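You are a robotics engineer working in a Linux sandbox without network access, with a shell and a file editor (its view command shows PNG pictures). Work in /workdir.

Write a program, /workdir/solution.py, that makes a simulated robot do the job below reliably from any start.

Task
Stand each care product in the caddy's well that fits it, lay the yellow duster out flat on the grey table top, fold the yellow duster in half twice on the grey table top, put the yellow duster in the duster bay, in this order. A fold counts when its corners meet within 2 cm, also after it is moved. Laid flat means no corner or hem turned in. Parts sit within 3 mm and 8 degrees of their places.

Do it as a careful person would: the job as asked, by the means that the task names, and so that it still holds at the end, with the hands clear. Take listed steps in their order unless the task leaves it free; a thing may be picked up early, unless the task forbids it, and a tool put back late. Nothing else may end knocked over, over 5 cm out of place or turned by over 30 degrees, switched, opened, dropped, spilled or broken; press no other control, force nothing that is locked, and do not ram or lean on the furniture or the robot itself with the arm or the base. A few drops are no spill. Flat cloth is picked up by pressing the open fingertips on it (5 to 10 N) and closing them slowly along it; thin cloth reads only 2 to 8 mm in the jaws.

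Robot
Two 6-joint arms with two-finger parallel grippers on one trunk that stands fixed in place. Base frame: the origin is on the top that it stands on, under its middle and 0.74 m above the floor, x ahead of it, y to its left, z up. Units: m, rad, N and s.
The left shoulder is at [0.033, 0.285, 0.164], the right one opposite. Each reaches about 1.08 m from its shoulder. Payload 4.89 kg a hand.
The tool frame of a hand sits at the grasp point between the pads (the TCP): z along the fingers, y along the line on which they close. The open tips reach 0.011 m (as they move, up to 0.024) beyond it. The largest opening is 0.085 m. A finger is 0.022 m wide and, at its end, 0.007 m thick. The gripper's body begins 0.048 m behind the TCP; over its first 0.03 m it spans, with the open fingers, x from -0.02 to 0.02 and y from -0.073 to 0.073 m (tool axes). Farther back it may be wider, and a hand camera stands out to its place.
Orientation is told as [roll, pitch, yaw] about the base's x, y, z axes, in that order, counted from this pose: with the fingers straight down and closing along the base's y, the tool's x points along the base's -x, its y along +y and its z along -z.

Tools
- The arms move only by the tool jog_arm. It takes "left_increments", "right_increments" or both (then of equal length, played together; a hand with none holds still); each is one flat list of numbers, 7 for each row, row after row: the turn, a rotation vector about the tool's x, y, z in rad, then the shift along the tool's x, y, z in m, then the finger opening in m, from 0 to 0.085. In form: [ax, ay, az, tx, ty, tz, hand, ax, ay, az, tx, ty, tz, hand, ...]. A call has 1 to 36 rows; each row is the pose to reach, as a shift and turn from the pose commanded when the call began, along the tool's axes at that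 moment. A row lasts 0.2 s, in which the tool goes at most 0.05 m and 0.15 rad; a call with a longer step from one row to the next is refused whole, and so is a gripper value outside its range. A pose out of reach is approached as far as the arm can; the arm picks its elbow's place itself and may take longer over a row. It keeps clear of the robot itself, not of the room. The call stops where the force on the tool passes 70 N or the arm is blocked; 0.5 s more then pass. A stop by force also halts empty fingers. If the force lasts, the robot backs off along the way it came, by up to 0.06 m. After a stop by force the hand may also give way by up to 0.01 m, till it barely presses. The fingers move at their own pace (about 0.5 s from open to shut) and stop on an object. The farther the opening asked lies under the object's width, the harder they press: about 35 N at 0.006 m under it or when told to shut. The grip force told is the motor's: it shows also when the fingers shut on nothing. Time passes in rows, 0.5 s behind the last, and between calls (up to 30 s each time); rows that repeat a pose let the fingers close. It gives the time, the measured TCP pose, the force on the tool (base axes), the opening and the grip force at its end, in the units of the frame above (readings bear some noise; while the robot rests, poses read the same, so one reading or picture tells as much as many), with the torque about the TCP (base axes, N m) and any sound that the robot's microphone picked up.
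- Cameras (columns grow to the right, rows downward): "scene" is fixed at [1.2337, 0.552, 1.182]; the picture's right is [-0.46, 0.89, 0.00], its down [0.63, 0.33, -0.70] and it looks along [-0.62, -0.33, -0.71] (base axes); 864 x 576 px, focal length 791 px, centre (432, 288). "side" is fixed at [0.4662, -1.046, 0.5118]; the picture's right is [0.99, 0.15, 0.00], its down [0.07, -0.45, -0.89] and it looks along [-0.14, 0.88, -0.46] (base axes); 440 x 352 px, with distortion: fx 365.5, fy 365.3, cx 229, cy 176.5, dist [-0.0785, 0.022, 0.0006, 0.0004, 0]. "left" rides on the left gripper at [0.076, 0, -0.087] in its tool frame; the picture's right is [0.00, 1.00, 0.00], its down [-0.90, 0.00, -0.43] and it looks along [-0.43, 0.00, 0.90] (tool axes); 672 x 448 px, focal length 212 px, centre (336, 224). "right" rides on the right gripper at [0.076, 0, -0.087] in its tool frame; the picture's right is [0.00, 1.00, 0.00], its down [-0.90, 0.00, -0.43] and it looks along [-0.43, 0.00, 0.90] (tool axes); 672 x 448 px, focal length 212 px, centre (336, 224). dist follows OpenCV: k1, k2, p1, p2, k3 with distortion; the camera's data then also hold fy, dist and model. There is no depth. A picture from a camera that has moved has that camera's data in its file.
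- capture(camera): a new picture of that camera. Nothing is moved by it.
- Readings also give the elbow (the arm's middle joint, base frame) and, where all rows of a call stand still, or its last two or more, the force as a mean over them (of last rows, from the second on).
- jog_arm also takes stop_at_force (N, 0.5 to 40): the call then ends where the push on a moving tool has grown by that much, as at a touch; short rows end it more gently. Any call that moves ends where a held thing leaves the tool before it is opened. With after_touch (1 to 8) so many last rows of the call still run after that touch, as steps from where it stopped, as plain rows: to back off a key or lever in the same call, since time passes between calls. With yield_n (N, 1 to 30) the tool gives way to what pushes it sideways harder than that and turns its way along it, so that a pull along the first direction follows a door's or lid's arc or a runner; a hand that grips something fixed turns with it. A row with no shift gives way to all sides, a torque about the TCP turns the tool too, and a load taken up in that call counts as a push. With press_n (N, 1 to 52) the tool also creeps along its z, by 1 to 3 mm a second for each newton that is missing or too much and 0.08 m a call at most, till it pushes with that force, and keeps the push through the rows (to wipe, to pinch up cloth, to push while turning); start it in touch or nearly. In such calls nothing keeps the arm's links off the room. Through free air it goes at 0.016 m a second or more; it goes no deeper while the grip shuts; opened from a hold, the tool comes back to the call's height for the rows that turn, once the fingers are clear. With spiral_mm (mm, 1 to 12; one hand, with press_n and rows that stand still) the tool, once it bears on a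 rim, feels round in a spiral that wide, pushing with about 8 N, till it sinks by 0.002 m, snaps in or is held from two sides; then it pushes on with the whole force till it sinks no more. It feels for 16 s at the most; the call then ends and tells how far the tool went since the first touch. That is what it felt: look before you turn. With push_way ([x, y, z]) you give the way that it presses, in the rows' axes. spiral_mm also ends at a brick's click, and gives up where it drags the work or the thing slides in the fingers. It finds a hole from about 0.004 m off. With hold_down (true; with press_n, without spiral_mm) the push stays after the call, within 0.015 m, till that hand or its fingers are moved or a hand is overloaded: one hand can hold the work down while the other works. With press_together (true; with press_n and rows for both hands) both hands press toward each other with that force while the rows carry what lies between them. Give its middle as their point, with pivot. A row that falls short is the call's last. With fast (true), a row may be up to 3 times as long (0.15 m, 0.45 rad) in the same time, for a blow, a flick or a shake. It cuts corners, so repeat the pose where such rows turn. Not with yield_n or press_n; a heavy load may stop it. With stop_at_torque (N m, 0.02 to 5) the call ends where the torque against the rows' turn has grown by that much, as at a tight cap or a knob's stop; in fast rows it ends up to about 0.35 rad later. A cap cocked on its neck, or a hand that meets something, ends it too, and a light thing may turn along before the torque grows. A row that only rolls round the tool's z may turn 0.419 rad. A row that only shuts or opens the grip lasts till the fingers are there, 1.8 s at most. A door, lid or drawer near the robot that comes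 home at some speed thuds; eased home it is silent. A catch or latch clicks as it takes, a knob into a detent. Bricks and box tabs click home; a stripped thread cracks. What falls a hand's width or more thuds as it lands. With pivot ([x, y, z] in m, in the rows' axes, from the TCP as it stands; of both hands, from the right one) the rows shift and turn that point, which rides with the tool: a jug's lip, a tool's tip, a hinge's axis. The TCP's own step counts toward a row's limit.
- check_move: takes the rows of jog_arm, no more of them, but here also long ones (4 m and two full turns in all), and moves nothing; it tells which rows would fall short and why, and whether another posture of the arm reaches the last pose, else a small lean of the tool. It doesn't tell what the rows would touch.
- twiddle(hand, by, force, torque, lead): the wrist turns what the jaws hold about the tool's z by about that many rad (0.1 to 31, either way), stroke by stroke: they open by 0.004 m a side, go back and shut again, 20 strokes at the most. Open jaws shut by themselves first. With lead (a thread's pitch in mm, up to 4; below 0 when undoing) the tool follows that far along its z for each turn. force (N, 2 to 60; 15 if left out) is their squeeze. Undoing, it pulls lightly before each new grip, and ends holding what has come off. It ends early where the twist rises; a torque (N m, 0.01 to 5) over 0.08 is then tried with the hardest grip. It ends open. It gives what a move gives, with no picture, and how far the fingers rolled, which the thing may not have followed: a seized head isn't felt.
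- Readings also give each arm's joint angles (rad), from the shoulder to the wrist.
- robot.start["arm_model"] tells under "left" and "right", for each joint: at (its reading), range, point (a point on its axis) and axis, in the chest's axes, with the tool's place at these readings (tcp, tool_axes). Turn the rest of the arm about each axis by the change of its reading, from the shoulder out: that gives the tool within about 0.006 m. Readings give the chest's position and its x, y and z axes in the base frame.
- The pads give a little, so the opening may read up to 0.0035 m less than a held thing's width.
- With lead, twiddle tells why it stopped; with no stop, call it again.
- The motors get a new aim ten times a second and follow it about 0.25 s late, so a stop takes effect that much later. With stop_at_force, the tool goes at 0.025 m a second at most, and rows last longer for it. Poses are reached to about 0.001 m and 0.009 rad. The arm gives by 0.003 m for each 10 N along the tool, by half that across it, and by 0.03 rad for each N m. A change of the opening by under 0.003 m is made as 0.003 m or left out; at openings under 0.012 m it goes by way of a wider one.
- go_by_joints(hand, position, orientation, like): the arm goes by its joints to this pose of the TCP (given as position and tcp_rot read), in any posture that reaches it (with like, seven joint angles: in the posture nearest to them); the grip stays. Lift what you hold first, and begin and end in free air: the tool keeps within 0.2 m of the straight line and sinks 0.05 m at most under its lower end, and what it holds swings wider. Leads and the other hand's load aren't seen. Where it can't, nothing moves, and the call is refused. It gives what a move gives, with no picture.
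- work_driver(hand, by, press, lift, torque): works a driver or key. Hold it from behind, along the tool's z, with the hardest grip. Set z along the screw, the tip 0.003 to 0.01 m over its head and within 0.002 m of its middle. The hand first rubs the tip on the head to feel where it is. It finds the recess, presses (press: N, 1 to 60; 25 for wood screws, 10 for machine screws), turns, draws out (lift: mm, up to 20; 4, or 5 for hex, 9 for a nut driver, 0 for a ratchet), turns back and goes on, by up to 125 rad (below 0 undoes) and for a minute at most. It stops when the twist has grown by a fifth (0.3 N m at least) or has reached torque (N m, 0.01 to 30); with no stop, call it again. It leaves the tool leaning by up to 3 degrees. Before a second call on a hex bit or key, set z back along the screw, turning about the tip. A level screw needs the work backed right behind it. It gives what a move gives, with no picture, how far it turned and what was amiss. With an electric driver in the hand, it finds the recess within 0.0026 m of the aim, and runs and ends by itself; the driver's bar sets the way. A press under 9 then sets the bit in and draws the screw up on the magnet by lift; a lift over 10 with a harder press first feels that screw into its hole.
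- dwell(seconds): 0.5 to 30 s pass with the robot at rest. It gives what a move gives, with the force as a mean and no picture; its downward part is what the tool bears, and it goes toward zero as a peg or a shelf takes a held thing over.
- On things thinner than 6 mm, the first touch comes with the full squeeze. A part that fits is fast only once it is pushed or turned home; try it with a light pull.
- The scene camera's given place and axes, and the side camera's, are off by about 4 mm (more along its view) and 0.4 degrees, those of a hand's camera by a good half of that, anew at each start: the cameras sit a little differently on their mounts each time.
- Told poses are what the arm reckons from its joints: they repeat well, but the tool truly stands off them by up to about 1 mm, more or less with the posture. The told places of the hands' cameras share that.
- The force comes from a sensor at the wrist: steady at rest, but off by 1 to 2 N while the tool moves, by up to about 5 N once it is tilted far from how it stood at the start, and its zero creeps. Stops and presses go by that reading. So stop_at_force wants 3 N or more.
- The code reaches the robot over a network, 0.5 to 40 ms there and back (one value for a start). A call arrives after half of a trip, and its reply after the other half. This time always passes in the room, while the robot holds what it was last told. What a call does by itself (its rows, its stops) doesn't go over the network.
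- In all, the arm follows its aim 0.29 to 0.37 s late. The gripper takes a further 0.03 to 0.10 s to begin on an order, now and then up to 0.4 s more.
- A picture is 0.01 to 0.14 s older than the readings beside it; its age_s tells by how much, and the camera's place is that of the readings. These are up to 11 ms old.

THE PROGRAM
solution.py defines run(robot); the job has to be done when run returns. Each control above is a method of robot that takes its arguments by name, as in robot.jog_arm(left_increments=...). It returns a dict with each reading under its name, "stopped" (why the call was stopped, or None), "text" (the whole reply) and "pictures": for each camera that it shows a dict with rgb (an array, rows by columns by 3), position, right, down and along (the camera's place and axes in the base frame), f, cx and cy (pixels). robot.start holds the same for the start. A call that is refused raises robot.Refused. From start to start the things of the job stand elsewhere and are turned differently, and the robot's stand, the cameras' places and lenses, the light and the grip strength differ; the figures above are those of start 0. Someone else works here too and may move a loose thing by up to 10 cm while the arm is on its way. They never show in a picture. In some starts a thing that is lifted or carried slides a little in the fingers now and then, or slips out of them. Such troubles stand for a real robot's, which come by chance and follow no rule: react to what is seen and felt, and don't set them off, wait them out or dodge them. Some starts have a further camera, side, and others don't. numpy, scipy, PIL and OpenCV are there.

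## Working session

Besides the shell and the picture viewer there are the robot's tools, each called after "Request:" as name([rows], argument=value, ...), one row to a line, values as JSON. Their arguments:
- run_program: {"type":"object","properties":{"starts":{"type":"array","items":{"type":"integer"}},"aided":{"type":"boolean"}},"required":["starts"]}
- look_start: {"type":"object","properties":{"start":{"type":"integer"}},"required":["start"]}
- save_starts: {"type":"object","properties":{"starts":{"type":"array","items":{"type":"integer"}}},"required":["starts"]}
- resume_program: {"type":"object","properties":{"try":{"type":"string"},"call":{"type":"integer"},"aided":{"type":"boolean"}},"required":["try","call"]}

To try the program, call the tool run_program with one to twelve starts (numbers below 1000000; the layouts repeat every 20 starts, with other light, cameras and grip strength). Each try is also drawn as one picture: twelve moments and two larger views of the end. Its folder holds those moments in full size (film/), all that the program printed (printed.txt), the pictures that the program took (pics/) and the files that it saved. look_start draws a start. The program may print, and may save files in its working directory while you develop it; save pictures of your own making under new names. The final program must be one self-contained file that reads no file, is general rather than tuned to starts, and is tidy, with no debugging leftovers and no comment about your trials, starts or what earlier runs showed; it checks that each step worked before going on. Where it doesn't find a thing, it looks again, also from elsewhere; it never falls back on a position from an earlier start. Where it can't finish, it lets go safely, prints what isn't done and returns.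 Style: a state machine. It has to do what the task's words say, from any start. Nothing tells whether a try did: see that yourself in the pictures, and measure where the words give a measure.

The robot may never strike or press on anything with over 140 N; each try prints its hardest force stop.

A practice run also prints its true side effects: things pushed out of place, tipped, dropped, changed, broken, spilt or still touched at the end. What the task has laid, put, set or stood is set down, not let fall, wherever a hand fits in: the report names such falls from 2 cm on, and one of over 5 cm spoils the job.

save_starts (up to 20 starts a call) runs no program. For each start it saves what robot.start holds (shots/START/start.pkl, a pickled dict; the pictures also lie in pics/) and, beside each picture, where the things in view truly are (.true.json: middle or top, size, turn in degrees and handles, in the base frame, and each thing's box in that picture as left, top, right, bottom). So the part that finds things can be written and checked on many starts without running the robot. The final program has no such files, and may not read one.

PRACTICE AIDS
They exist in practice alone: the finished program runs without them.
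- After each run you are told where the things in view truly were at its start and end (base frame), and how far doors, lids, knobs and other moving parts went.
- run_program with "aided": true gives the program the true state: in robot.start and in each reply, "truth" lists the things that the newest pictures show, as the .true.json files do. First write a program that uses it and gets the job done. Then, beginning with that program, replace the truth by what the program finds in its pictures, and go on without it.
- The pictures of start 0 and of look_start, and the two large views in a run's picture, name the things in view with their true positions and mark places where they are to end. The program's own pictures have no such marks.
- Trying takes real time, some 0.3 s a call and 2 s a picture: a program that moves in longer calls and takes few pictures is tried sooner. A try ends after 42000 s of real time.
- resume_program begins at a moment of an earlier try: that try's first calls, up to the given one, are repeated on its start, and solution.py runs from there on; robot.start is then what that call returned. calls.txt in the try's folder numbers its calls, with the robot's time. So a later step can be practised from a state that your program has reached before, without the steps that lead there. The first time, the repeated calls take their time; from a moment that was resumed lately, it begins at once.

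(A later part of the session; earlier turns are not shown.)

Request:
run_program(starts=[0,1,2,3,4,5,6,7,9,12,14,15], aided=true)

```text
start 0: the program ran to its end; ended at 233 s after 184 calls; force stops 0; side effects: none; picture: runs/004_start0/film.png
truly, at the start (base frame, m): oak oil bottle middle [0.355, -0.363, 0.053], turned -158.0 degrees; touch-up paint pot middle [0.231, -0.355, 0.03], turned -159.0 degrees; wax brush middle [0.225, -0.197, 0.053], turned 57.0 degrees; scratch pen middle [0.351, -0.144, 0.038], turned 113.0 degrees; beeswax tin middle [0.482, -0.249, 0.022], turned -26.0 degrees; glue bottle middle [0.417, -0.144, 0.044], turned -76.0 degrees; wax filler stick middle [0.134, -0.262, 0.03], turned 102.0 degrees; yellow duster middle [0.344, 0.078, 0.017], its own corners [[0.361, -0.015, 0.001], [0.313, 0.087, 0.001], [0.383, 0.188, 0.001], [0.458, 0.049, 0.001]], 32% lying open; grey table top top [0.25, 0.05, 0.0], turned 90.0 degrees; duster bay top [0.442, 0.38, 0.006], turned 90.0 degrees; oak caddy middle [0.385, 0.38, 0.017], turned 90.0 degrees
truly, at the end (base frame, m): oak oil bottle middle [0.252, 0.301, 0.059], turned 172.0 degrees; touch-up paint pot middle [0.253, 0.458, 0.036], turned 126.0 degrees; wax brush middle [0.244, 0.355, 0.059], turned -78.0 degrees; scratch pen middle [0.243, 0.4, 0.044], turned 98.0 degrees; beeswax tin middle [0.303, 0.38, 0.028], turned -26.0 degrees; glue bottle middle [0.311, 0.306, 0.05], turned -76.0 degrees; wax filler stick middle [0.314, 0.453, 0.036], turned -90.0 degrees; yellow duster middle [0.344, 0.078, 0.017], its own corners [[0.361, -0.015, 0.001], [0.313, 0.087, 0.001], [0.383, 0.188, 0.001], [0.458, 0.049, 0.001]], 32% lying open; grey table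 top top [0.25, 0.05, 0.0], turned 90.0 degrees; duster bay top [0.442, 0.38, 0.006], turned 90.0 degrees; oak caddy middle [0.385, 0.38, 0.017], turned 90.0 degrees
 -> [0.311, 0.306, 0.077] 0
[165.5] {'name': 'glue bottle', 'centre': [0.311, 0.306, 0.077], 'size': [0.03, 0.03, 0.088], 'yaw': -76.0, 'tilt': 0, 'foot_top_z': [0.033, 0.121]}
[167.6] insert True [0.0005, 0.0002, 0.0006, -0.001, -0.004, 0.002] [0.3, 0.1, 1.6]
[167.6]    truth moved glue bottle [0.311, 0.306, 0.077] -> [0.311, 0.306, 0.05] 0
[170.1] END glue bottle [0.311, 0.306, 0.05] 0 [0.311, 0.306, 0.006]
[170.1] PLAN oil bottle left [0.355, -0.363, 0.0768, 0.0, 0.0, 0.0] [0.251, 0.3005, 0.0828, -0.5236, 0.0, 0.0]
[178.7] down None [-0.0017, -0.0006, -0.0001, -0.001, -0.005, 0.003]
[183.6] grip 0.0372 19.1 [-0.4, 0.5, 2.9]
[184.9] lifted 0.0372 19.0 [0.0, 0.5, -1.1]
[184.9]    truth moved oak oil bottle [0.355, -0.363, 0.053] -> [0.354, -0.364, 0.186] 0
[188.7]    truth moved oak oil bottle [0.354, -0.364, 0.186] -> [0.251, 0.3, 0.186] 0
[190.1] above [-0.0005, -0.0001, -0.0001, 0.0006, -0.003, 0.002]
[191.9] settled [0.0002, 0.0002, -0.0004, 0.0006, -0.003, 0.002] 0.0372
[191.9]    truth moved oak oil bottle [0.251, 0.3, 0.186] -> [0.252, 0.301, 0.086] 0
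[191.9] {'name': 'oak oil bottle', 'centre': [0.252, 0.301, 0.086], 'size': [0.038, 0.038, 0.105], 'yaw': 172.0, 'tilt': 0, 'foot_top_z': [0.033, 0.138]}
[194.0] insert True [0.0004, 0.0004, 0.0008, 0.0006, -0.003, 0.002] [-0.6, 0.0, 1.5]
[194.0]    truth moved oak oil bottle [0.252, 0.301, 0.086] -> [0.252, 0.301, 0.059] 0
[196.5] END oil bottle [0.252, 0.301, 0.059] 0 [0.251, 0.3005, 0.006]
[196.5] PLAN wax brush right [0.2222, -0.197, 0.08, -0.0, -0.2, 0.0] [0.245, 0.357, 0.086, 3.927, -0.2, 0.0]
[206.2] down None [-0.0007, -0.0005, -0.0008, 0.0, 0.001, 0.0]
[209.2] grip 0.0231 26.8 [-0.2, -0.9, -1.1]
[210.5] lifted 0.0231 27.2 [-0.4, 0.0, -2.1]
[210.5]    truth moved wax brush [0.225, -0.197, 0.053] -> [0.224, -0.198, 0.187] 0
[217.3]    truth moved wax brush [0.224, -0.198, 0.187] -> [0.242, 0.354, 0.187] 0
[218.6] above [-0.0015, -0.0006, -0.0003, -0.0038, 0.003, 0.004]
[221.3] settled [0.0005, 0.0003, 0.0001, -0.0038, 0.003, 0.004] 0.0231
[221.3]    truth moved wax brush [0.242, 0.354, 0.187] -> [0.244, 0.355, 0.087] 0
[221.3] {'name': 'wax brush', 'centre': [0.244, 0.355, 0.087], 'size': [0.025, 0.025, 0.106], 'yaw': -78.0, 'tilt': 0, 'foot_top_z': [0.034, 0.14]}
[223.5] insert True [0.0003, 0.0003, 0.0003, -0.0038, 0.003, 0.004] [0.3, 0.2, 1.3]
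[223.5]    truth moved wax brush [0.244, 0.355, 0.087] -> [0.244, 0.355, 0.059] 0
[226.0] END wax brush [0.244, 0.355, 0.059] 0 [0.243, 0.355, 0.006]

start 1: the program ran to its end; ended at 283 s after 189 calls; force stops 0; side effects: none; picture: runs/004_start1/film.png
truly, at the start (base frame, m): oak oil bottle middle [0.281, -0.473, 0.053], turned -138.0 degrees; touch-up paint pot middle [0.498, -0.323, 0.03], turned 171.0 degrees; wax brush middle [0.267, -0.316, 0.053], turned 103.0 degrees; scratch pen middle [0.266, -0.375, 0.038], turned 127.0 degrees; beeswax tin middle [0.499, -0.442, 0.022], turned 138.0 degrees; glue bottle middle [0.425, -0.198, 0.044], turned 28.0 degrees; wax filler stick middle [0.312, -0.22, 0.03], turned -69.0 degrees; yellow duster middle [0.341, -0.063, 0.016], its own corners [[0.328, -0.17, 0.001], [0.311, -0.055, 0.001], [0.404, 0.032, 0.001], [0.418, -0.141, 0.001]], 30% lying open; duster bay top [0.442, 0.28, 0.006], turned 90.0 degrees; oak caddy middle [0.385, 0.28, 0.017], turned 90.0 degrees
truly, at the end (base frame, m): oak oil bottle middle [0.251, 0.2, 0.059], turned 147.0 degrees; touch-up paint pot middle [0.256, 0.355, 0.036], turned 64.0 degrees; wax brush middle [0.244, 0.254, 0.059], turned 146.0 degrees; scratch pen middle [0.243, 0.299, 0.044], turned -62.0 degrees; beeswax tin middle [0.305, 0.28, 0.028], turned -57.0 degrees; glue bottle middle [0.312, 0.205, 0.05], turned 29.0 degrees; wax filler stick middle [0.313, 0.352, 0.036], turned 0.0 degrees; yellow duster middle [0.341, -0.063, 0.016], its own corners [[0.328, -0.17, 0.001], [0.311, -0.055, 0.001], [0.404, 0.032, 0.001], [0.418, -0.141, 0.001]], 30% lying open; grey table top top [0.25, -0.05, 0.0], turned 90.0 degrees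; duster bay top [0.443, 0.278, 0.006], turned 90.0 degrees
-0.6, -1.2]
[222.8]    truth moved oak oil bottle [0.28, -0.473, 0.053] -> [0.277, -0.473, 0.188] 0
[226.5]    truth moved oak oil bottle [0.277, -0.473, 0.188] -> [0.25, 0.201, 0.187] 0
[227.8] above [-0.0004, 0.001, 0.0002, -0.009, 0.003, 0.0]
[230.4] settled [0.0007, 0.0003, 0.0005, -0.009, 0.003, 0.0] 0.0369
[230.4]    truth moved oak oil bottle [0.25, 0.201, 0.187] -> [0.251, 0.201, 0.087] 0
[230.4] {'name': 'oak oil bottle', 'centre': [0.251, 0.201, 0.087], 'size': [0.038, 0.038, 0.105], 'yaw': 147.0, 'tilt': 0, 'foot_top_z': [0.035, 0.14]}
[232.6] insert True [0.0009, -0.0003, -0.0001, -0.009, 0.003, 0.0] [0.1, -0.5, 1.9]
[232.6]    truth moved oak oil bottle [0.251, 0.201, 0.087] -> [0.251, 0.2, 0.059] 0
[234.9] END oil bottle [0.251, 0.2, 0.059] 0 [0.251, 0.2005, 0.006]
[234.9] PLAN wax brush left [0.2702, -0.3142, 0.0798, 0.5236, 0.26, 0.0] [0.2448, 0.2582, 0.0858, 1.0472, 0.26, 0.0]
[242.2] down None [-0.003, 0.0004, -0.0003, -0.0056, 0.007, 0.002]
[246.5] grip 0.0232 16.4 [-0.1, -0.4, 0.8]
[248.0] lifted 0.0232 16.6 [0.3, -0.3, 0.1]
[248.0]    truth moved wax brush [0.267, -0.316, 0.053] -> [0.263, -0.316, 0.188] 0
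[252.3]    truth moved wax brush [0.263, -0.316, 0.188] -> [0.243, 0.255, 0.189] 1
[253.6] above [0.0005, -0.0001, 0.0005, -0.0072, 0.002, 0.005]
[257.1] settled [0.0002, -0.0003, -0.0007, -0.0072, 0.004, 0.007] 0.0232
[257.1]    truth moved wax brush [0.243, 0.255, 0.189] -> [0.242, 0.254, 0.087] 1
[257.1] {'name': 'wax brush', 'centre': [0.242, 0.254, 0.087], 'size': [0.025, 0.025, 0.106], 'yaw': 133.0, 'tilt': 1, 'foot_top_z': [0.033, 0.14]}
[258.5] insert True [0.0008, -0.0005, 0.0176, -0.0062, 0.002, 0.005] [0.4, -0.9, -0.6]
[258.5]    truth moved wax brush [0.242, 0.254, 0.087] -> [0.243, 0.254, 0.077] 1
[277.4] spiral None [0.0003, -0.0017, -0.0057, 0.0048, 0.016, 0.004] [1.4, -3.1, 6.4]
time: 277.4
left_position: [0.2451, 0.2565, 0.0801]
left_tcp_rot: [0.004, 0.276, 1.052]
left_wrist_force: [1.4, -3.1, 6.4]
left_mean force: [0.21, -0.48, 7.48]
left_wrist_torque: [-0.03, -0.12, 0.01]
left_width: 0.0228
left_gripper_force: 14.7
left_joint angles: [-0.129, -0.607, 0.0, 2.663, 1.883, 1.354, 0.902]
left_elbow: [-0.18, 0.382, 0.513]
right_position: [0.4994, -0.5002, 0.3999]
right_tcp_rot: [0.004, -0.002, 0.004]
right_wrist_force: [-0.1, 0.4, 0.1]
right_mean force: [0.05, 0.33, 0.14]

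[277.4]    truth moved wax brush [0.243, 0.254, 0.077] -> [0.243, 0.254, 0.059] 1
[280.2] END wax brush [0.244, 0.254, 0.059] 0 [0.243, 0.255, 0.006]

start 2: the program ran to its end; ended at 225 s after 180 calls; force stops 0; side effects: none; picture: runs/004_start2/film.png
truly, at the start (base frame, m): oak oil bottle middle [0.52, -0.145, 0.053], turned 140.0 degrees; touch-up paint pot middle [0.353, -0.387, 0.03], turned -45.0 degrees; wax brush middle [0.181, -0.35, 0.053], turned 73.0 degrees; scratch pen middle [0.292, -0.212, 0.038], turned 110.0 degrees; beeswax tin middle [0.474, -0.289, 0.022], turned -105.0 degrees; glue bottle middle [0.452, -0.472, 0.044], turned -3.0 degrees; wax filler stick middle [0.33, -0.12, 0.03], turned -78.0 degrees; yellow duster middle [0.399, -0.011, 0.019], its own corners [[0.429, -0.122, 0.001], [0.403, 0.028, 0.001], [0.437, 0.101, 0.001], [0.483, -0.059, 0.002]], 28% lying open; grey table top top [0.25, 0.0, 0.0], turned 90.0 degrees; duster bay top [0.442, 0.33, 0.006], turned 90.0 degrees; oak caddy middle [0.385, 0.33, 0.017], turned 90.0 degrees
truly, at the end (base frame, m): oak oil bottle middle [0.25, 0.25, 0.059], turned 141.0 degrees; touch-up paint pot middle [0.254, 0.407, 0.036], turned -60.0 degrees; wax brush middle [0.224, -0.414, 0.012], turned -176.0 degrees; scratch pen middle [0.241, 0.35, 0.044], turned -100.0 degrees; beeswax tin middle [0.302, 0.33, 0.028], turned -120.0 degrees; glue bottle middle [0.311, 0.256, 0.05], turned 177.0 degrees; wax filler stick middle [0.313, 0.404, 0.036], turned -90.0 degrees; yellow duster middle [0.399, -0.011, 0.019], its own corners [[0.429, -0.122, 0.001], [0.403, 0.028, 0.001], [0.437, 0.101, 0.001], [0.483, -0.059, 0.002]], 28% lying open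; grey table top top [0.25, 0.0, 0.0], turned 90.0 degrees; duster bay top [0.442, 0.33, 0.006], turned 90.0 degrees; oak caddy middle [0.385, 0.33, 0.017], turned 90.0 degrees
 [0.451, -0.471, 0.177] 0
[164.0]    truth moved glue bottle [0.451, -0.471, 0.177] -> [0.313, 0.257, 0.178] 0
[165.3] above [0.0023, 0.0016, 0.0004, 0.0004, 0.0, 0.0]
[167.9] settled [-0.0002, 0.0005, -0.0007, 0.0004, 0.0, 0.0] 0.03
[167.9]    truth moved glue bottle [0.313, 0.257, 0.178] -> [0.311, 0.256, 0.076] 0
[167.9] {'name': 'glue bottle', 'centre': [0.311, 0.256, 0.076], 'size': [0.03, 0.03, 0.088], 'yaw': 177.0, 'tilt': 0, 'foot_top_z': [0.032, 0.121]}
[170.0] insert True [0.0002, 0.0002, 0.0008, 0.0004, 0.0, 0.0] [-0.1, -0.5, 1.3]
[170.0]    truth moved glue bottle [0.311, 0.256, 0.076] -> [0.311, 0.256, 0.05] 0
[172.4] END glue bottle [0.311, 0.256, 0.05] 0 [0.311, 0.256, 0.006]
[172.4] PLAN oil bottle left [0.52, -0.145, 0.0768, -0.0, 0.0, 0.0] [0.251, 0.2505, 0.0828, 0.0, 0.0, 0.0]
[187.8] down None [0.0012, 0.0002, -0.0004, 0.003, 0.004, 0.0]
[191.5] grip 0.0373 17.0 [-1.0, -0.3, 0.6]
[192.9] lifted 0.0373 16.5 [-1.6, 0.0, -0.8]
[192.9]    truth moved oak oil bottle [0.52, -0.144, 0.053] -> [0.521, -0.145, 0.187] 0
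[195.8]    truth moved oak oil bottle [0.521, -0.145, 0.187] -> [0.251, 0.249, 0.187] 0
[197.1] above [0.0001, -0.0009, -0.0002, 0.003, 0.004, -0.002]
[199.8] settled [0.0002, -0.001, 0.0003, 0.003, 0.004, -0.002] 0.0373
[199.8]    truth moved oak oil bottle [0.251, 0.249, 0.187] -> [0.251, 0.25, 0.087] 0
[199.8] {'name': 'oak oil bottle', 'centre': [0.251, 0.25, 0.087], 'size': [0.038, 0.038, 0.105], 'yaw': 141.0, 'tilt': 0, 'foot_top_z': [0.034, 0.139]}
[201.9] insert True [0.0002, -0.0006, -0.0003, 0.003, 0.004, -0.002] [-0.4, -0.2, 0.8]
[201.9]    truth moved oak oil bottle [0.251, 0.25, 0.087] -> [0.251, 0.25, 0.059] 0
[204.3] END oil bottle [0.25, 0.25, 0.059] 0 [0.251, 0.2505, 0.006]
[204.3] PLAN wax brush right [0.1902, -0.35, 0.0769, -0.0, 0.7, 0.0] [0.2519, 0.3074, 0.0829, 0.2618, 0.7, 0.0]
[214.0] down None [0.0013, 0.0004, 0.0008, -0.002, -0.018, 0.0]
[218.6] grip 0.0227 25.9 [-0.8, -0.5, -0.7]
[219.9] TROUBLE the right hand fell short
time: 219.9
left_position: [0.5002, 0.5007, 0.3985]
left_tcp_rot: [-0.002, 0.003, 0.003]
left_wrist_force: [-1.0, -0.3, 0.3]
left_wrist_torque: [0.05, -0.11, -0.01]
left_width: 0.0483
left_gripper_force: 0.1
left_joint angles: [-0.485, -0.143, 0.0, 1.569, 1.424, 1.571, -0.483]
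left_elbow: [0.01, 0.3
[219.9]    truth moved wax brush [0.181, -0.35, 0.053] -> [0.179, -0.35, 0.135] 0
[222.6]    truth moved wax brush [0.179, -0.35, 0.135] -> [0.224, -0.414, 0.012] 89
[222.6] tipped wax brush

start 3: the program ran to its end; ended at 223 s after 180 calls; force stops 0; side effects: none; picture: runs/004_start3/film.png
truly, at the start (base frame, m): oak oil bottle middle [0.379, -0.195, 0.053], turned -4.0 degrees; touch-up paint pot middle [0.477, -0.459, 0.03], turned 64.0 degrees; wax brush middle [0.227, -0.355, 0.053], turned 107.0 degrees; scratch pen middle [0.273, -0.273, 0.038], turned 93.0 degrees; beeswax tin middle [0.149, -0.294, 0.022], turned 131.0 degrees; glue bottle middle [0.485, -0.157, 0.044], turned 122.0 degrees; wax filler stick middle [0.553, -0.228, 0.03], turned 60.0 degrees; yellow duster middle [0.306, 0.008, 0.018], its own corners [[0.319, -0.091, 0.001], [0.281, 0.02, 0.001], [0.327, 0.134, 0.001], [0.37, -0.049, 0.001]], 30% lying open; grey table top top [0.25, 0.0, 0.0], turned 90.0 degrees; duster bay top [0.442, 0.33, 0.006], turned 90.0 degrees; oak caddy middle [0.385, 0.33, 0.017], turned 90.0 degrees
truly, at the end (base frame, m): oak oil bottle middle [0.251, 0.25, 0.059], turned -5.0 degrees; touch-up paint pot middle [0.255, 0.407, 0.036], turned 58.0 degrees; wax brush middle [0.242, 0.305, 0.059], turned 122.0 degrees; scratch pen middle [0.243, 0.35, 0.044], turned -51.0 degrees; beeswax tin middle [0.302, 0.33, 0.028], turned 71.0 degrees; glue bottle middle [0.312, 0.256, 0.05], turned 123.0 degrees; wax filler stick middle [0.314, 0.403, 0.036], turned 90.0 degrees; yellow duster middle [0.306, 0.008, 0.018], its own corners [[0.319, -0.091, 0.001], [0.281, 0.02, 0.001], [0.327, 0.134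, 0.001], [0.37, -0.049, 0.001]], 30% lying open; grey table top top [0.25, 0.0, 0.0], turned 90.0 degrees; duster bay top [0.442, 0.33, 0.006], turned 90.0 degrees
ue bottle [0.312, 0.256, 0.174] -> [0.312, 0.256, 0.074] 0
[164.0] {'name': 'glue bottle', 'centre': [0.312, 0.256, 0.074], 'size': [0.03, 0.03, 0.088], 'yaw': 123.0, 'tilt': 0, 'foot_top_z': [0.03, 0.118]}
[166.0] insert True [0.0003, -0.0004, 0.0039, 0.0, 0.002, 0.002] [0.4, 0.6, 1.5]
[166.0]    truth moved glue bottle [0.312, 0.256, 0.074] -> [0.312, 0.256, 0.05] 0
[168.3] END glue bottle [0.312, 0.256, 0.05] 0 [0.311, 0.256, 0.006]
[168.3] PLAN oil bottle left [0.379, -0.195, 0.0768, 0.0, 0.0, 0.0] [0.251, 0.2505, 0.0828, -0.0, 0.0, 0.0]
[176.0] down None [0.0005, 0.0004, 0.0005, -0.0, 0.0, 0.002]
[180.8] grip 0.0367 17.2 [-0.2, 0.8, 3.0]
[182.3] lifted 0.0367 17.5 [-0.1, 0.3, -1.1]
[182.3]    truth moved oak oil bottle [0.379, -0.195, 0.053] -> [0.379, -0.195, 0.187] 0
[186.1]    truth moved oak oil bottle [0.379, -0.195, 0.187] -> [0.251, 0.251, 0.188] 0
[187.4] above [-0.0002, 0.0004, 0.001, 0.0, 0.0, 0.002]
[188.3] settled [0.0001, -0.0001, -0.0001, 0.0, 0.002, 0.002] 0.0367
[188.3]    truth moved oak oil bottle [0.251, 0.251, 0.188] -> [0.251, 0.25, 0.086] 0
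[188.3] {'name': 'oak oil bottle', 'centre': [0.251, 0.25, 0.086], 'size': [0.038, 0.038, 0.105], 'yaw': -4.0, 'tilt': 0, 'foot_top_z': [0.033, 0.138]}
[190.4] insert True [0.0001, -0.0003, 0.0007, 0.0, 0.0, 0.002] [0.6, -0.2, 0.9]
[190.4]    truth moved oak oil bottle [0.251, 0.25, 0.086] -> [0.251, 0.25, 0.059] 0
[193.7] END oil bottle [0.251, 0.25, 0.059] 0 [0.251, 0.2505, 0.006]
[193.7] PLAN wax brush left [0.2362, -0.355, 0.0769, -0.0, 0.7, 0.0] [0.2519, 0.3074, 0.0829, 0.2618, 0.7, 0.0]
[201.9] down None [-0.001, 0.0004, -0.0002, 0.005, 0.0, 0.003]
[206.4] grip 0.0227 26.0 [-0.2, 1.4, 1.4]
[207.7] lifted 0.0227 26.1 [0.0, 2.1, -0.1]
[207.7]    truth moved wax brush [0.227, -0.356, 0.053] -> [0.225, -0.355, 0.187] 1
[211.8]    truth moved wax brush [0.225, -0.355, 0.187] -> [0.241, 0.306, 0.186] 1
[213.0] above [-0.0008, 0.0003, -0.0013, -0.0038, 0.0, -0.004]
[215.6] settled [-0.0005, -0.0007, 0.0003, -0.0038, 0.0, -0.004] 0.0227
[215.6]    truth moved wax brush [0.241, 0.306, 0.186] -> [0.242, 0.304, 0.087] 0
[215.6] {'name': 'wax brush', 'centre': [0.242, 0.304, 0.087], 'size': [0.025, 0.025, 0.106], 'yaw': 122.0, 'tilt': 0, 'foot_top_z': [0.033, 0.14]}
[217.7] insert True [-0.0005, -0.0004, 0.0007, -0.0028, 0.001, -0.002] [0.3, 1.5, 1.3]
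[217.7]    truth moved wax brush [0.242, 0.304, 0.087] -> [0.242, 0.305, 0.059] 0
[220.1] END wax brush [0.242, 0.305, 0.059] 0 [0.243, 0.305, 0.006]

start 4: the program ran to its end; ended at 217 s after 173 calls; force stops 0; side effects: none; picture: runs/004_start4/film.png
truly, at the start (base frame, m): oak oil bottle middle [0.12, -0.176, 0.053], turned -69.0 degrees; touch-up paint pot middle [0.313, -0.306, 0.03], turned 118.0 degrees; wax brush middle [0.2, -0.114, 0.053], turned 82.0 degrees; scratch pen middle [0.252, -0.201, 0.038], turned 115.0 degrees; beeswax tin middle [0.453, -0.138, 0.022], turned -169.0 degrees; glue bottle middle [0.37, -0.071, 0.044], turned 171.0 degrees; wax filler stick middle [0.487, -0.249, 0.03], turned 126.0 degrees; yellow duster middle [0.343, 0.08, 0.019], its own corners [[0.348, -0.016, 0.001], [0.301, 0.112, 0.004], [0.386, 0.199, 0.001], [0.392, 0.011, 0.001]], 28% lying open; grey table top top [0.25, 0.1, 0.0], turned 90.0 degrees; duster bay top [0.442, 0.43, 0.006], turned 90.0 degrees; oak caddy middle [0.385, 0.43, 0.017], turned 90.0 degrees
truly, at the end (base frame, m): oak oil bottle middle [0.251, 0.351, 0.059], turned -68.0 degrees; touch-up paint pot middle [0.254, 0.506, 0.036], turned 83.0 degrees; wax brush middle [0.243, 0.404, 0.059], turned 172.0 degrees; scratch pen middle [0.242, 0.45, 0.044], turned 40.0 degrees; beeswax tin middle [0.303, 0.43, 0.028], turned -169.0 degrees; glue bottle middle [0.311, 0.356, 0.05], turned 170.0 degrees; wax filler stick middle [0.312, 0.503, 0.036], turned 90.0 degrees; yellow duster middle [0.343, 0.08, 0.019], its own corners [[0.348, -0.016, 0.001], [0.301, 0.112, 0.004], [0.386, 0.199, 0.001], [0.392, 0.011, 0.001]], 28% lying open; grey table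 top top [0.25, 0.1, 0.0], turned 90.0 degrees; duster bay top [0.442, 0.43, 0.006], turned 90.0 degrees; oak caddy middle [0.385, 0.43, 0.017], turned 90.0 degrees
1, 0.356, 0.178] -> [0.311, 0.355, 0.075] 0
[155.4] {'name': 'glue bottle', 'centre': [0.311, 0.355, 0.075], 'size': [0.03, 0.03, 0.088], 'yaw': 170.0, 'tilt': 0, 'foot_top_z': [0.031, 0.119]}
[157.4] insert True [0.0004, -0.0003, 0.0033, -0.0, 0.003, 0.002] [0.7, 0.2, 0.6]
[157.4]    truth moved glue bottle [0.311, 0.355, 0.075] -> [0.311, 0.356, 0.05] 0
[159.8] END glue bottle [0.311, 0.356, 0.05] 0 [0.311, 0.356, 0.006]
[159.8] PLAN oil bottle right [0.1256, -0.176, 0.0756, -0.0, 0.45, 0.0] [0.2566, 0.3505, 0.0816, 0.0, 0.45, 0.0]
[169.7] down None [0.0002, 0.0012, 0.0004, -0.005, 0.0, 0.0]
[171.9] grip 0.0372 17.7 [0.6, 0.0, 1.8]
[173.4] lifted 0.0372 17.5 [0.4, 0.3, 0.8]
[173.4]    truth moved oak oil bottle [0.12, -0.175, 0.053] -> [0.12, -0.175, 0.188] 0
[177.2]    truth moved oak oil bottle [0.12, -0.175, 0.188] -> [0.253, 0.352, 0.189] 0
[178.5] above [0.0012, 0.0005, 0.0, -0.003, 0.002, -0.002]
[181.2] settled [-0.0005, 0.0001, -0.0003, -0.003, 0.002, -0.002] 0.0372
[181.2]    truth moved oak oil bottle [0.253, 0.352, 0.189] -> [0.252, 0.351, 0.088] 0
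[181.2] {'name': 'oak oil bottle', 'centre': [0.252, 0.351, 0.088], 'size': [0.038, 0.038, 0.105], 'yaw': -69.0, 'tilt': 0, 'foot_top_z': [0.035, 0.14]}
[183.2] insert False [-0.0005, 0.0001, -0.0016, -0.003, 0.002, -0.002] [0.0, -1.1, 4.0]
[183.2]    truth moved oak oil bottle [0.252, 0.351, 0.088] -> [0.251, 0.351, 0.059] 0
[185.6] END oil bottle [0.251, 0.351, 0.059] 0 [0.251, 0.3505, 0.006]
[185.6] PLAN wax brush left [0.1973, -0.1147, 0.08, 0.2618, -0.2, 0.0] [0.2437, 0.4023, 0.086, 1.8326, -0.2, 0.0]
[199.0] down None [0.0, -0.0002, 0.0002, 0.0032, -0.001, 0.0]
[200.8] grip 0.0236 27.8 [0.4, 0.1, 0.6]
[202.1] lifted 0.0236 28.2 [0.2, 0.1, -0.5]
[202.1]    truth moved wax brush [0.2, -0.114, 0.053] -> [0.2, -0.114, 0.188] 0
[205.3]    truth moved wax brush [0.2, -0.114, 0.188] -> [0.242, 0.405, 0.188] 0
[206.6] above [-0.0004, -0.0005, -0.0004, -0.0006, 0.001, 0.003]
[209.3] settled [0.0005, -0.0006, -0.0009, 0.0014, 0.001, 0.003] 0.0236
[209.3]    truth moved wax brush [0.242, 0.405, 0.188] -> [0.243, 0.404, 0.086] 0
[209.3] {'name': 'wax brush', 'centre': [0.243, 0.404, 0.086], 'size': [0.025, 0.025, 0.106], 'yaw': 172.0, 'tilt': 0, 'foot_top_z': [0.033, 0.139]}
[211.4] insert True [0.0004, -0.0002, 0.0, -0.0006, 0.001, 0.005] [-0.5, -1.1, 1.3]
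[211.4]    truth moved wax brush [0.243, 0.404, 0.086] -> [0.243, 0.404, 0.059] 0
[213.8] END wax brush [0.243, 0.404, 0.059] 0 [0.243, 0.405, 0.006]

start 5: the program ran to its end; ended at 221 s after 182 calls; force stops 0; side effects: none; picture: runs/004_start5/film.png
truly, at the start (base frame, m): oak oil bottle middle [0.279, -0.2, 0.053], turned 74.0 degrees; touch-up paint pot middle [0.421, -0.256, 0.03], turned -4.0 degrees; wax brush middle [0.327, -0.27, 0.053], turned 63.0 degrees; scratch pen middle [0.372, -0.379, 0.038], turned 97.0 degrees; beeswax tin middle [0.329, -0.523, 0.022], turned -34.0 degrees; glue bottle middle [0.537, -0.227, 0.044], turned 46.0 degrees; wax filler stick middle [0.26, -0.347, 0.03], turned -128.0 degrees; yellow duster middle [0.385, -0.033, 0.018], its own corners [[0.437, -0.129, 0.001], [0.351, -0.035, 0.001], [0.364, 0.086, 0.001], [0.481, -0.068, 0.001]], 32% lying open; grey table top top [0.25, -0.05, 0.0], turned 90.0 degrees; duster bay top [0.442, 0.28, 0.006], turned 90.0 degrees; oak caddy middle [0.385, 0.28, 0.017], turned 90.0 degrees
truly, at the end (base frame, m): oak oil bottle middle [0.25, 0.2, 0.059], turned 104.0 degrees; touch-up paint pot middle [0.254, 0.357, 0.036], turned -73.0 degrees; wax brush middle [0.243, 0.254, 0.059], turned -27.0 degrees; scratch pen middle [0.242, 0.299, 0.044], turned 143.0 degrees; beeswax tin middle [0.302, 0.279, 0.028], turned 130.0 degrees; glue bottle middle [0.31, 0.206, 0.05], turned 46.0 degrees; wax filler stick middle [0.313, 0.354, 0.036], turned -180.0 degrees; yellow duster middle [0.385, -0.033, 0.018], its own corners [[0.437, -0.129, 0.001], [0.351, -0.035, 0.001], [0.364, 0.086, 0.001], [0.481, -0.068, 0.001]], 32% lying open; grey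 table top top [0.25, -0.05, 0.0], turned 90.0 degrees; duster bay top [0.442, 0.28, 0.006], turned 90.0 degrees
e bottle [0.31, 0.207, 0.18] -> [0.31, 0.206, 0.077] 0
[168.5] {'name': 'glue bottle', 'centre': [0.31, 0.206, 0.077], 'size': [0.03, 0.03, 0.088], 'yaw': 46.0, 'tilt': 0, 'foot_top_z': [0.033, 0.121]}
[170.6] insert True [-0.0003, -0.0002, -0.0002, -0.0, 0.0, -0.007] [-0.3, -0.1, 1.4]
[170.6]    truth moved glue bottle [0.31, 0.206, 0.077] -> [0.31, 0.206, 0.05] 0
[172.8] END glue bottle [0.31, 0.206, 0.05] 0 [0.311, 0.206, 0.006]
[172.8] PLAN oil bottle left [0.279, -0.2, 0.0768, -0.5236, 0.0, 0.0] [0.251, 0.2005, 0.0828, -0.0, 0.0, 0.0]
[179.4] down None [-0.001, 0.0001, 0.0021, -0.0024, -0.004, -0.003]
[183.7] grip 0.0369 14.6 [-0.1, 0.7, 0.1]
[185.2] lifted 0.0369 15.0 [-0.1, 0.2, -0.9]
[185.2]    truth moved oak oil bottle [0.279, -0.2, 0.053] -> [0.278, -0.199, 0.189] 0
[187.7]    truth moved oak oil bottle [0.278, -0.199, 0.189] -> [0.25, 0.201, 0.187] 0
[188.9] above [0.0, 0.0005, -0.0005, -0.002, 0.0, -0.005]
[191.4] settled [-0.0005, -0.0006, -0.0004, -0.002, 0.0, -0.005] 0.0369
[191.4]    truth moved oak oil bottle [0.25, 0.201, 0.187] -> [0.25, 0.2, 0.085] 0
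[191.4] {'name': 'oak oil bottle', 'centre': [0.25, 0.2, 0.085], 'size': [0.038, 0.038, 0.105], 'yaw': 104.0, 'tilt': 0, 'foot_top_z': [0.033, 0.138]}
[193.5] insert True [-0.0003, -0.0006, 0.0002, -0.002, 0.0, -0.005] [-0.1, -0.3, 1.1]
[193.5]    truth moved oak oil bottle [0.25, 0.2, 0.085] -> [0.25, 0.2, 0.059] 0
[195.8] END oil bottle [0.25, 0.2, 0.059] 0 [0.251, 0.2005, 0.006]
[195.8] PLAN wax brush left [0.327, -0.27, 0.0803, 0.5236, 0.0, 0.0] [0.243, 0.255, 0.0863, -1.0472, 0.0, 0.0]
[202.5] down None [-0.0013, 0.0, 0.0022, 0.0004, 0.002, -0.005]
[206.9] grip 0.0229 18.7 [0.4, -0.4, 0.6]
[208.3] lifted 0.0229 18.5 [0.0, 0.2, -0.8]
[208.3]    truth moved wax brush [0.327, -0.27, 0.053] -> [0.326, -0.269, 0.191] 0
[211.4]    truth moved wax brush [0.326, -0.269, 0.191] -> [0.242, 0.255, 0.188] 1
[212.6] above [-0.0004, 0.0, -0.0004, -0.0038, -0.005, -0.005]
[213.4] settled [-0.0002, 0.0, 0.0, -0.0038, -0.005, -0.007] 0.0229
[213.4]    truth moved wax brush [0.242, 0.255, 0.188] -> [0.243, 0.254, 0.088] 1
[213.4] {'name': 'wax brush', 'centre': [0.243, 0.254, 0.088], 'size': [0.025, 0.025, 0.106], 'yaw': -27.0, 'tilt': 1, 'foot_top_z': [0.035, 0.141]}
[215.6] insert True [0.0003, 0.0002, -0.0008, -0.0038, -0.005, -0.007] [-0.5, 0.3, 0.6]
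[215.6]    truth moved wax brush [0.243, 0.254, 0.088] -> [0.243, 0.255, 0.059] 1
[217.9] END wax brush [0.243, 0.254, 0.059] 0 [0.243, 0.255, 0.006]

start 6: the program ran to its end; ended at 218 s after 174 calls; force stops 0; side effects: none; picture: runs/004_start6/film.png
truly, at the start (base frame, m): oak oil bottle middle [0.444, -0.329, 0.053], turned -136.0 degrees; touch-up paint pot middle [0.146, -0.545, 0.03], turned 138.0 degrees; wax brush middle [0.313, -0.429, 0.053], turned 87.0 degrees; scratch pen middle [0.32, -0.254, 0.038], turned 112.0 degrees; beeswax tin middle [0.476, -0.518, 0.022], turned -129.0 degrees; glue bottle middle [0.46, -0.42, 0.044], turned -55.0 degrees; wax filler stick middle [0.262, -0.314, 0.03], turned -49.0 degrees; yellow duster middle [0.33, -0.073, 0.017], its own corners [[0.364, -0.161, 0.001], [0.283, -0.088, 0.001], [0.336, 0.046, 0.001], [0.435, -0.114, 0.001]], 33% lying open; grey table top top [0.25, -0.1, 0.0], turned 90.0 degrees; duster bay top [0.442, 0.23, 0.006], turned 90.0 degrees; oak caddy middle [0.385, 0.23, 0.017], turned 90.0 degrees
truly, at the end (base frame, m): oak oil bottle middle [0.252, 0.15, 0.059], turned -136.0 degrees; touch-up paint pot middle [0.252, 0.307, 0.036], turned 139.0 degrees; wax brush middle [0.243, 0.206, 0.059], turned 103.0 degrees; scratch pen middle [0.242, 0.25, 0.044], turned -173.0 degrees; beeswax tin middle [0.302, 0.23, 0.028], turned -115.0 degrees; glue bottle middle [0.312, 0.155, 0.05], turned -41.0 degrees; wax filler stick middle [0.312, 0.303, 0.036], turned 90.0 degrees; yellow duster middle [0.33, -0.073, 0.017], its own corners [[0.364, -0.161, 0.001], [0.283, -0.088, 0.001], [0.336, 0.046, 0.001], [0.435, -0.114, 0.001]], 33% lying open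; grey table top top [0.25, -0.1, 0.0], turned 90.0 degrees; duster bay top [0.442, 0.23, 0.006], turned 90.0 degrees
, 0.155, 0.178] -> [0.312, 0.155, 0.078] 0
[158.3] {'name': 'glue bottle', 'centre': [0.312, 0.155, 0.078], 'size': [0.03, 0.03, 0.088], 'yaw': -41.0, 'tilt': 0, 'foot_top_z': [0.034, 0.122]}
[160.4] insert True [0.0004, -0.0005, -0.0004, 0.002, -0.002, 0.0] [0.1, 0.1, 0.9]
[160.4]    truth moved glue bottle [0.312, 0.155, 0.078] -> [0.312, 0.155, 0.05] 0
[162.7] END glue bottle [0.312, 0.155, 0.05] 0 [0.311, 0.156, 0.006]
[162.7] PLAN oil bottle right [0.444, -0.329, 0.0768, 0.0, 0.0, 0.0] [0.251, 0.1505, 0.0828, -0.0, 0.0, 0.0]
[169.6] down None [0.0016, 0.0003, 0.0011, 0.002, -0.003, 0.0]
[172.3] grip 0.0374 14.3 [0.0, 0.0, 0.5]
[173.8] lifted 0.0374 14.2 [-0.6, -0.2, -1.1]
[173.8]    truth moved oak oil bottle [0.444, -0.329, 0.053] -> [0.446, -0.328, 0.188] 0
[176.9]    truth moved oak oil bottle [0.446, -0.328, 0.188] -> [0.251, 0.15, 0.187] 0
[178.2] above [0.0002, -0.0, -0.0003, 0.002, -0.002, 0.0]
[178.2] settled [0.0002, -0.0, -0.0003, 0.002, -0.002, 0.0] 0.0374
[178.2]    truth moved oak oil bottle [0.251, 0.15, 0.187] -> [0.252, 0.15, 0.086] 0
[178.2] {'name': 'oak oil bottle', 'centre': [0.252, 0.15, 0.086], 'size': [0.038, 0.038, 0.105], 'yaw': -136.0, 'tilt': 0, 'foot_top_z': [0.033, 0.138]}
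[180.3] insert True [0.0002, -0.0001, 0.0004, 0.002, -0.002, 0.0] [0.2, 0.2, 1.1]
[180.3]    truth moved oak oil bottle [0.252, 0.15, 0.086] -> [0.252, 0.15, 0.059] 0
[182.6] END oil bottle [0.252, 0.15, 0.059] 0 [0.251, 0.1505, 0.006]
[182.6] PLAN wax brush left [0.3123, -0.4263, 0.08, -1.309, -0.2, 0.0] [0.2416, 0.2075, 0.086, -1.0472, -0.2, 0.0]
[197.6] down None [0.0021, -0.0011, 0.0021, 0.002, -0.004, 0.005]
[201.7] grip 0.0233 17.9 [0.1, -0.1, 1.1]
[203.2] lifted 0.0233 17.5 [0.6, -0.3, 0.7]
[203.2]    truth moved wax brush [0.313, -0.429, 0.053] -> [0.313, -0.429, 0.19] 0
[207.0]    truth moved wax brush [0.313, -0.429, 0.19] -> [0.243, 0.205, 0.187] 0
[208.3] above [0.0012, -0.0003, -0.0005, -0.0018, -0.009, 0.004]
[210.8] settled [-0.0003, 0.0005, 0.0001, -0.0018, -0.009, 0.004] 0.0233
[210.8]    truth moved wax brush [0.243, 0.205, 0.187] -> [0.243, 0.206, 0.087] 0
[210.8] {'name': 'wax brush', 'centre': [0.243, 0.206, 0.087], 'size': [0.025, 0.025, 0.106], 'yaw': 102.0, 'tilt': 0, 'foot_top_z': [0.034, 0.14]}
[212.9] insert True [0.0006, 0.0001, -0.0003, -0.0018, -0.009, 0.004] [-0.2, -0.5, 1.4]
[212.9]    truth moved wax brush [0.243, 0.206, 0.087] -> [0.243, 0.205, 0.059] 0
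[215.2] END wax brush [0.243, 0.206, 0.059] 0 [0.243, 0.205, 0.006]

start 7: the program ran to its end; ended at 222 s after 186 calls; force stops 0; side effects: none; picture: runs/004_start7/film.png
truly, at the start (base frame, m): oak oil bottle middle [0.534, -0.342, 0.053], turned -108.0 degrees; touch-up paint pot middle [0.529, -0.129, 0.03], turned 91.0 degrees; wax brush middle [0.289, -0.342, 0.053], turned 95.0 degrees; scratch pen middle [0.342, -0.212, 0.038], turned 80.0 degrees; beeswax tin middle [0.393, -0.397, 0.022], turned -108.0 degrees; glue bottle middle [0.159, -0.162, 0.044], turned -103.0 degrees; wax filler stick middle [0.478, -0.252, 0.03], turned 88.0 degrees; yellow duster middle [0.376, -0.032, 0.017], its own corners [[0.438, -0.113, 0.001], [0.354, -0.036, 0.001], [0.34, 0.099, 0.001], [0.479, -0.043, 0.001]], 30% lying open; grey table top top [0.25, 0.0, 0.0], turned 90.0 degrees; duster bay top [0.442, 0.33, 0.006], turned 90.0 degrees; oak caddy middle [0.385, 0.33, 0.017], turned 90.0 degrees
truly, at the end (base frame, m): oak oil bottle middle [0.251, 0.251, 0.059], turned -94.0 degrees; touch-up paint pot middle [0.255, 0.407, 0.036], turned 80.0 degrees; wax brush middle [0.243, 0.304, 0.059], turned -3.0 degrees; scratch pen middle [0.382, -0.181, 0.009], turned 130.0 degrees; beeswax tin middle [0.302, 0.33, 0.028], turned -123.0 degrees; glue bottle middle [0.166, -0.009, 0.015], turned 0.0 degrees; wax filler stick middle [0.313, 0.403, 0.036], turned 90.0 degrees; yellow duster middle [0.376, -0.032, 0.017], its own corners [[0.438, -0.113, 0.001], [0.354, -0.036, 0.001], [0.34, 0.099, 0.001], [0.479, -0.043, 0.001]], 30% lying open; grey table top top [0.25, 0.0, 0.0], turned 90.0 degrees; duster bay top [0.442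, 0.33, 0.006], turned 90.0 degrees; oak caddy middle [0.385, 0.33, 0.017], turned 90.0 degrees
red one
time: 161.7
left_position: [0.4954, 0.5012, 0.398]
left_tcp_rot: [-0.003, 0.004, 0.004]
left_wrist_force: [-0.2, 0.8, 0.3]
left_wrist_torque: [-0.12, -0.03, 0.02]
left_width: 0.0853
left_gripper_force: 0.1
left_joint angles: [-0.492, -0.154, 0.0, 1.58, 1.421, 1.569, -0.49]
left_elbow: [0.006, 0.383,
[161.7]    truth moved glue bottle [0.157, -0.161, 0.181] -> [0.166, -0.01, 0.015] 91
[164.1] tipped glue bottle
[164.1] PLAN oil bottle left [0.5315, -0.3413, 0.0766, -0.2618, -0.2, 0.0] [0.2485, 0.2505, 0.0826, 0.0, -0.2, 0.0]
[176.1] down None [-0.003, -0.0004, 0.0014, 0.0038, 0.006, -0.002]
[180.6] grip 0.0372 17.0 [0.2, 0.8, 1.0]
[182.1] lifted 0.0372 17.0 [-0.5, 0.3, -0.6]
[182.1]    truth moved oak oil bottle [0.534, -0.342, 0.053] -> [0.531, -0.341, 0.188] 0
[186.0]    truth moved oak oil bottle [0.531, -0.341, 0.188] -> [0.246, 0.25, 0.187] 0
[187.3] above [-0.0054, -0.0004, 0.0002, 0.002, 0.006, -0.002]
[189.9] settled [-0.0007, 0.0007, -0.0002, 0.002, 0.006, -0.002] 0.0372
[189.9]    truth moved oak oil bottle [0.246, 0.25, 0.187] -> [0.25, 0.251, 0.086] 0
[189.9] {'name': 'oak oil bottle', 'centre': [0.25, 0.251, 0.086], 'size': [0.038, 0.038, 0.105], 'yaw': -94.0, 'tilt': 0, 'foot_top_z': [0.034, 0.139]}
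[192.1] insert True [-0.0005, 0.0005, 0.0001, 0.002, 0.006, -0.002] [0.7, 0.1, 1.2]
[192.1]    truth moved oak oil bottle [0.25, 0.251, 0.086] -> [0.251, 0.251, 0.059] 0
[194.4] END oil bottle [0.251, 0.251, 0.059] 0 [0.251, 0.2505, 0.006]
[194.4] PLAN wax brush left [0.289, -0.342, 0.0803, 0.5236, 0.0, 0.0] [0.243, 0.305, 0.0863, -1.0472, 0.0, 0.0]
[202.1] down None [0.0013, 0.0, 0.0027, 0.0014, 0.004, -0.005]
[205.2] grip 0.0232 21.5 [0.2, 0.5, 0.9]
[207.4] lifted 0.0235 30.6 [0.3, 0.3, -0.3]
[207.4]    truth moved wax brush [0.289, -0.342, 0.053] -> [0.292, -0.341, 0.18] 1
[211.5]    truth moved wax brush [0.292, -0.341, 0.18] -> [0.243, 0.305, 0.181] 1
[212.8] above [-0.0006, 0.0003, -0.0001, 0.0032, 0.0, -0.003]
[215.4] settled [-0.0005, 0.0003, 0.0007, 0.0032, 0.0, -0.003] 0.0235
[215.4]    truth moved wax brush [0.243, 0.305, 0.181] -> [0.243, 0.304, 0.081] 1
[215.4] {'name': 'wax brush', 'centre': [0.243, 0.304, 0.081], 'size': [0.025, 0.025, 0.106], 'yaw': -3.0, 'tilt': 1, 'foot_top_z': [0.028, 0.134]}
[217.2] insert True [0.0001, -0.0001, 0.0067, 0.0032, 0.0, -0.003] [0.1, 0.3, 1.2]
[217.2]    truth moved wax brush [0.243, 0.304, 0.081] -> [0.243, 0.304, 0.059] 0
[219.6] END wax brush [0.243, 0.304, 0.059] 0 [0.243, 0.305, 0.006]

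start 9: the program ran to its end; ended at 245 s after 199 calls; force stops 0; side effects: none; picture: runs/004_start9/film.png
truly, at the start (base frame, m): oak oil bottle middle [0.325, -0.1, 0.053], turned -41.0 degrees; touch-up paint pot middle [0.185, -0.28, 0.03], turned -134.0 degrees; wax brush middle [0.305, -0.271, 0.053], turned 70.0 degrees; scratch pen middle [0.29, -0.193, 0.038], turned 112.0 degrees; beeswax tin middle [0.488, -0.211, 0.022], turned 31.0 degrees; glue bottle middle [0.516, -0.354, 0.044], turned 125.0 degrees; wax filler stick middle [0.552, -0.082, 0.03], turned -147.0 degrees; yellow duster middle [0.333, 0.126, 0.017], its own corners [[0.388, 0.047, 0.001], [0.321, 0.132, 0.001], [0.316, 0.247, 0.001], [0.425, 0.115, 0.001]], 28% lying open; grey table top top [0.25, 0.1, 0.0], turned 90.0 degrees; duster bay top [0.442, 0.43, 0.006], turned 90.0 degrees; oak caddy middle [0.385, 0.43, 0.017], turned 90.0 degrees
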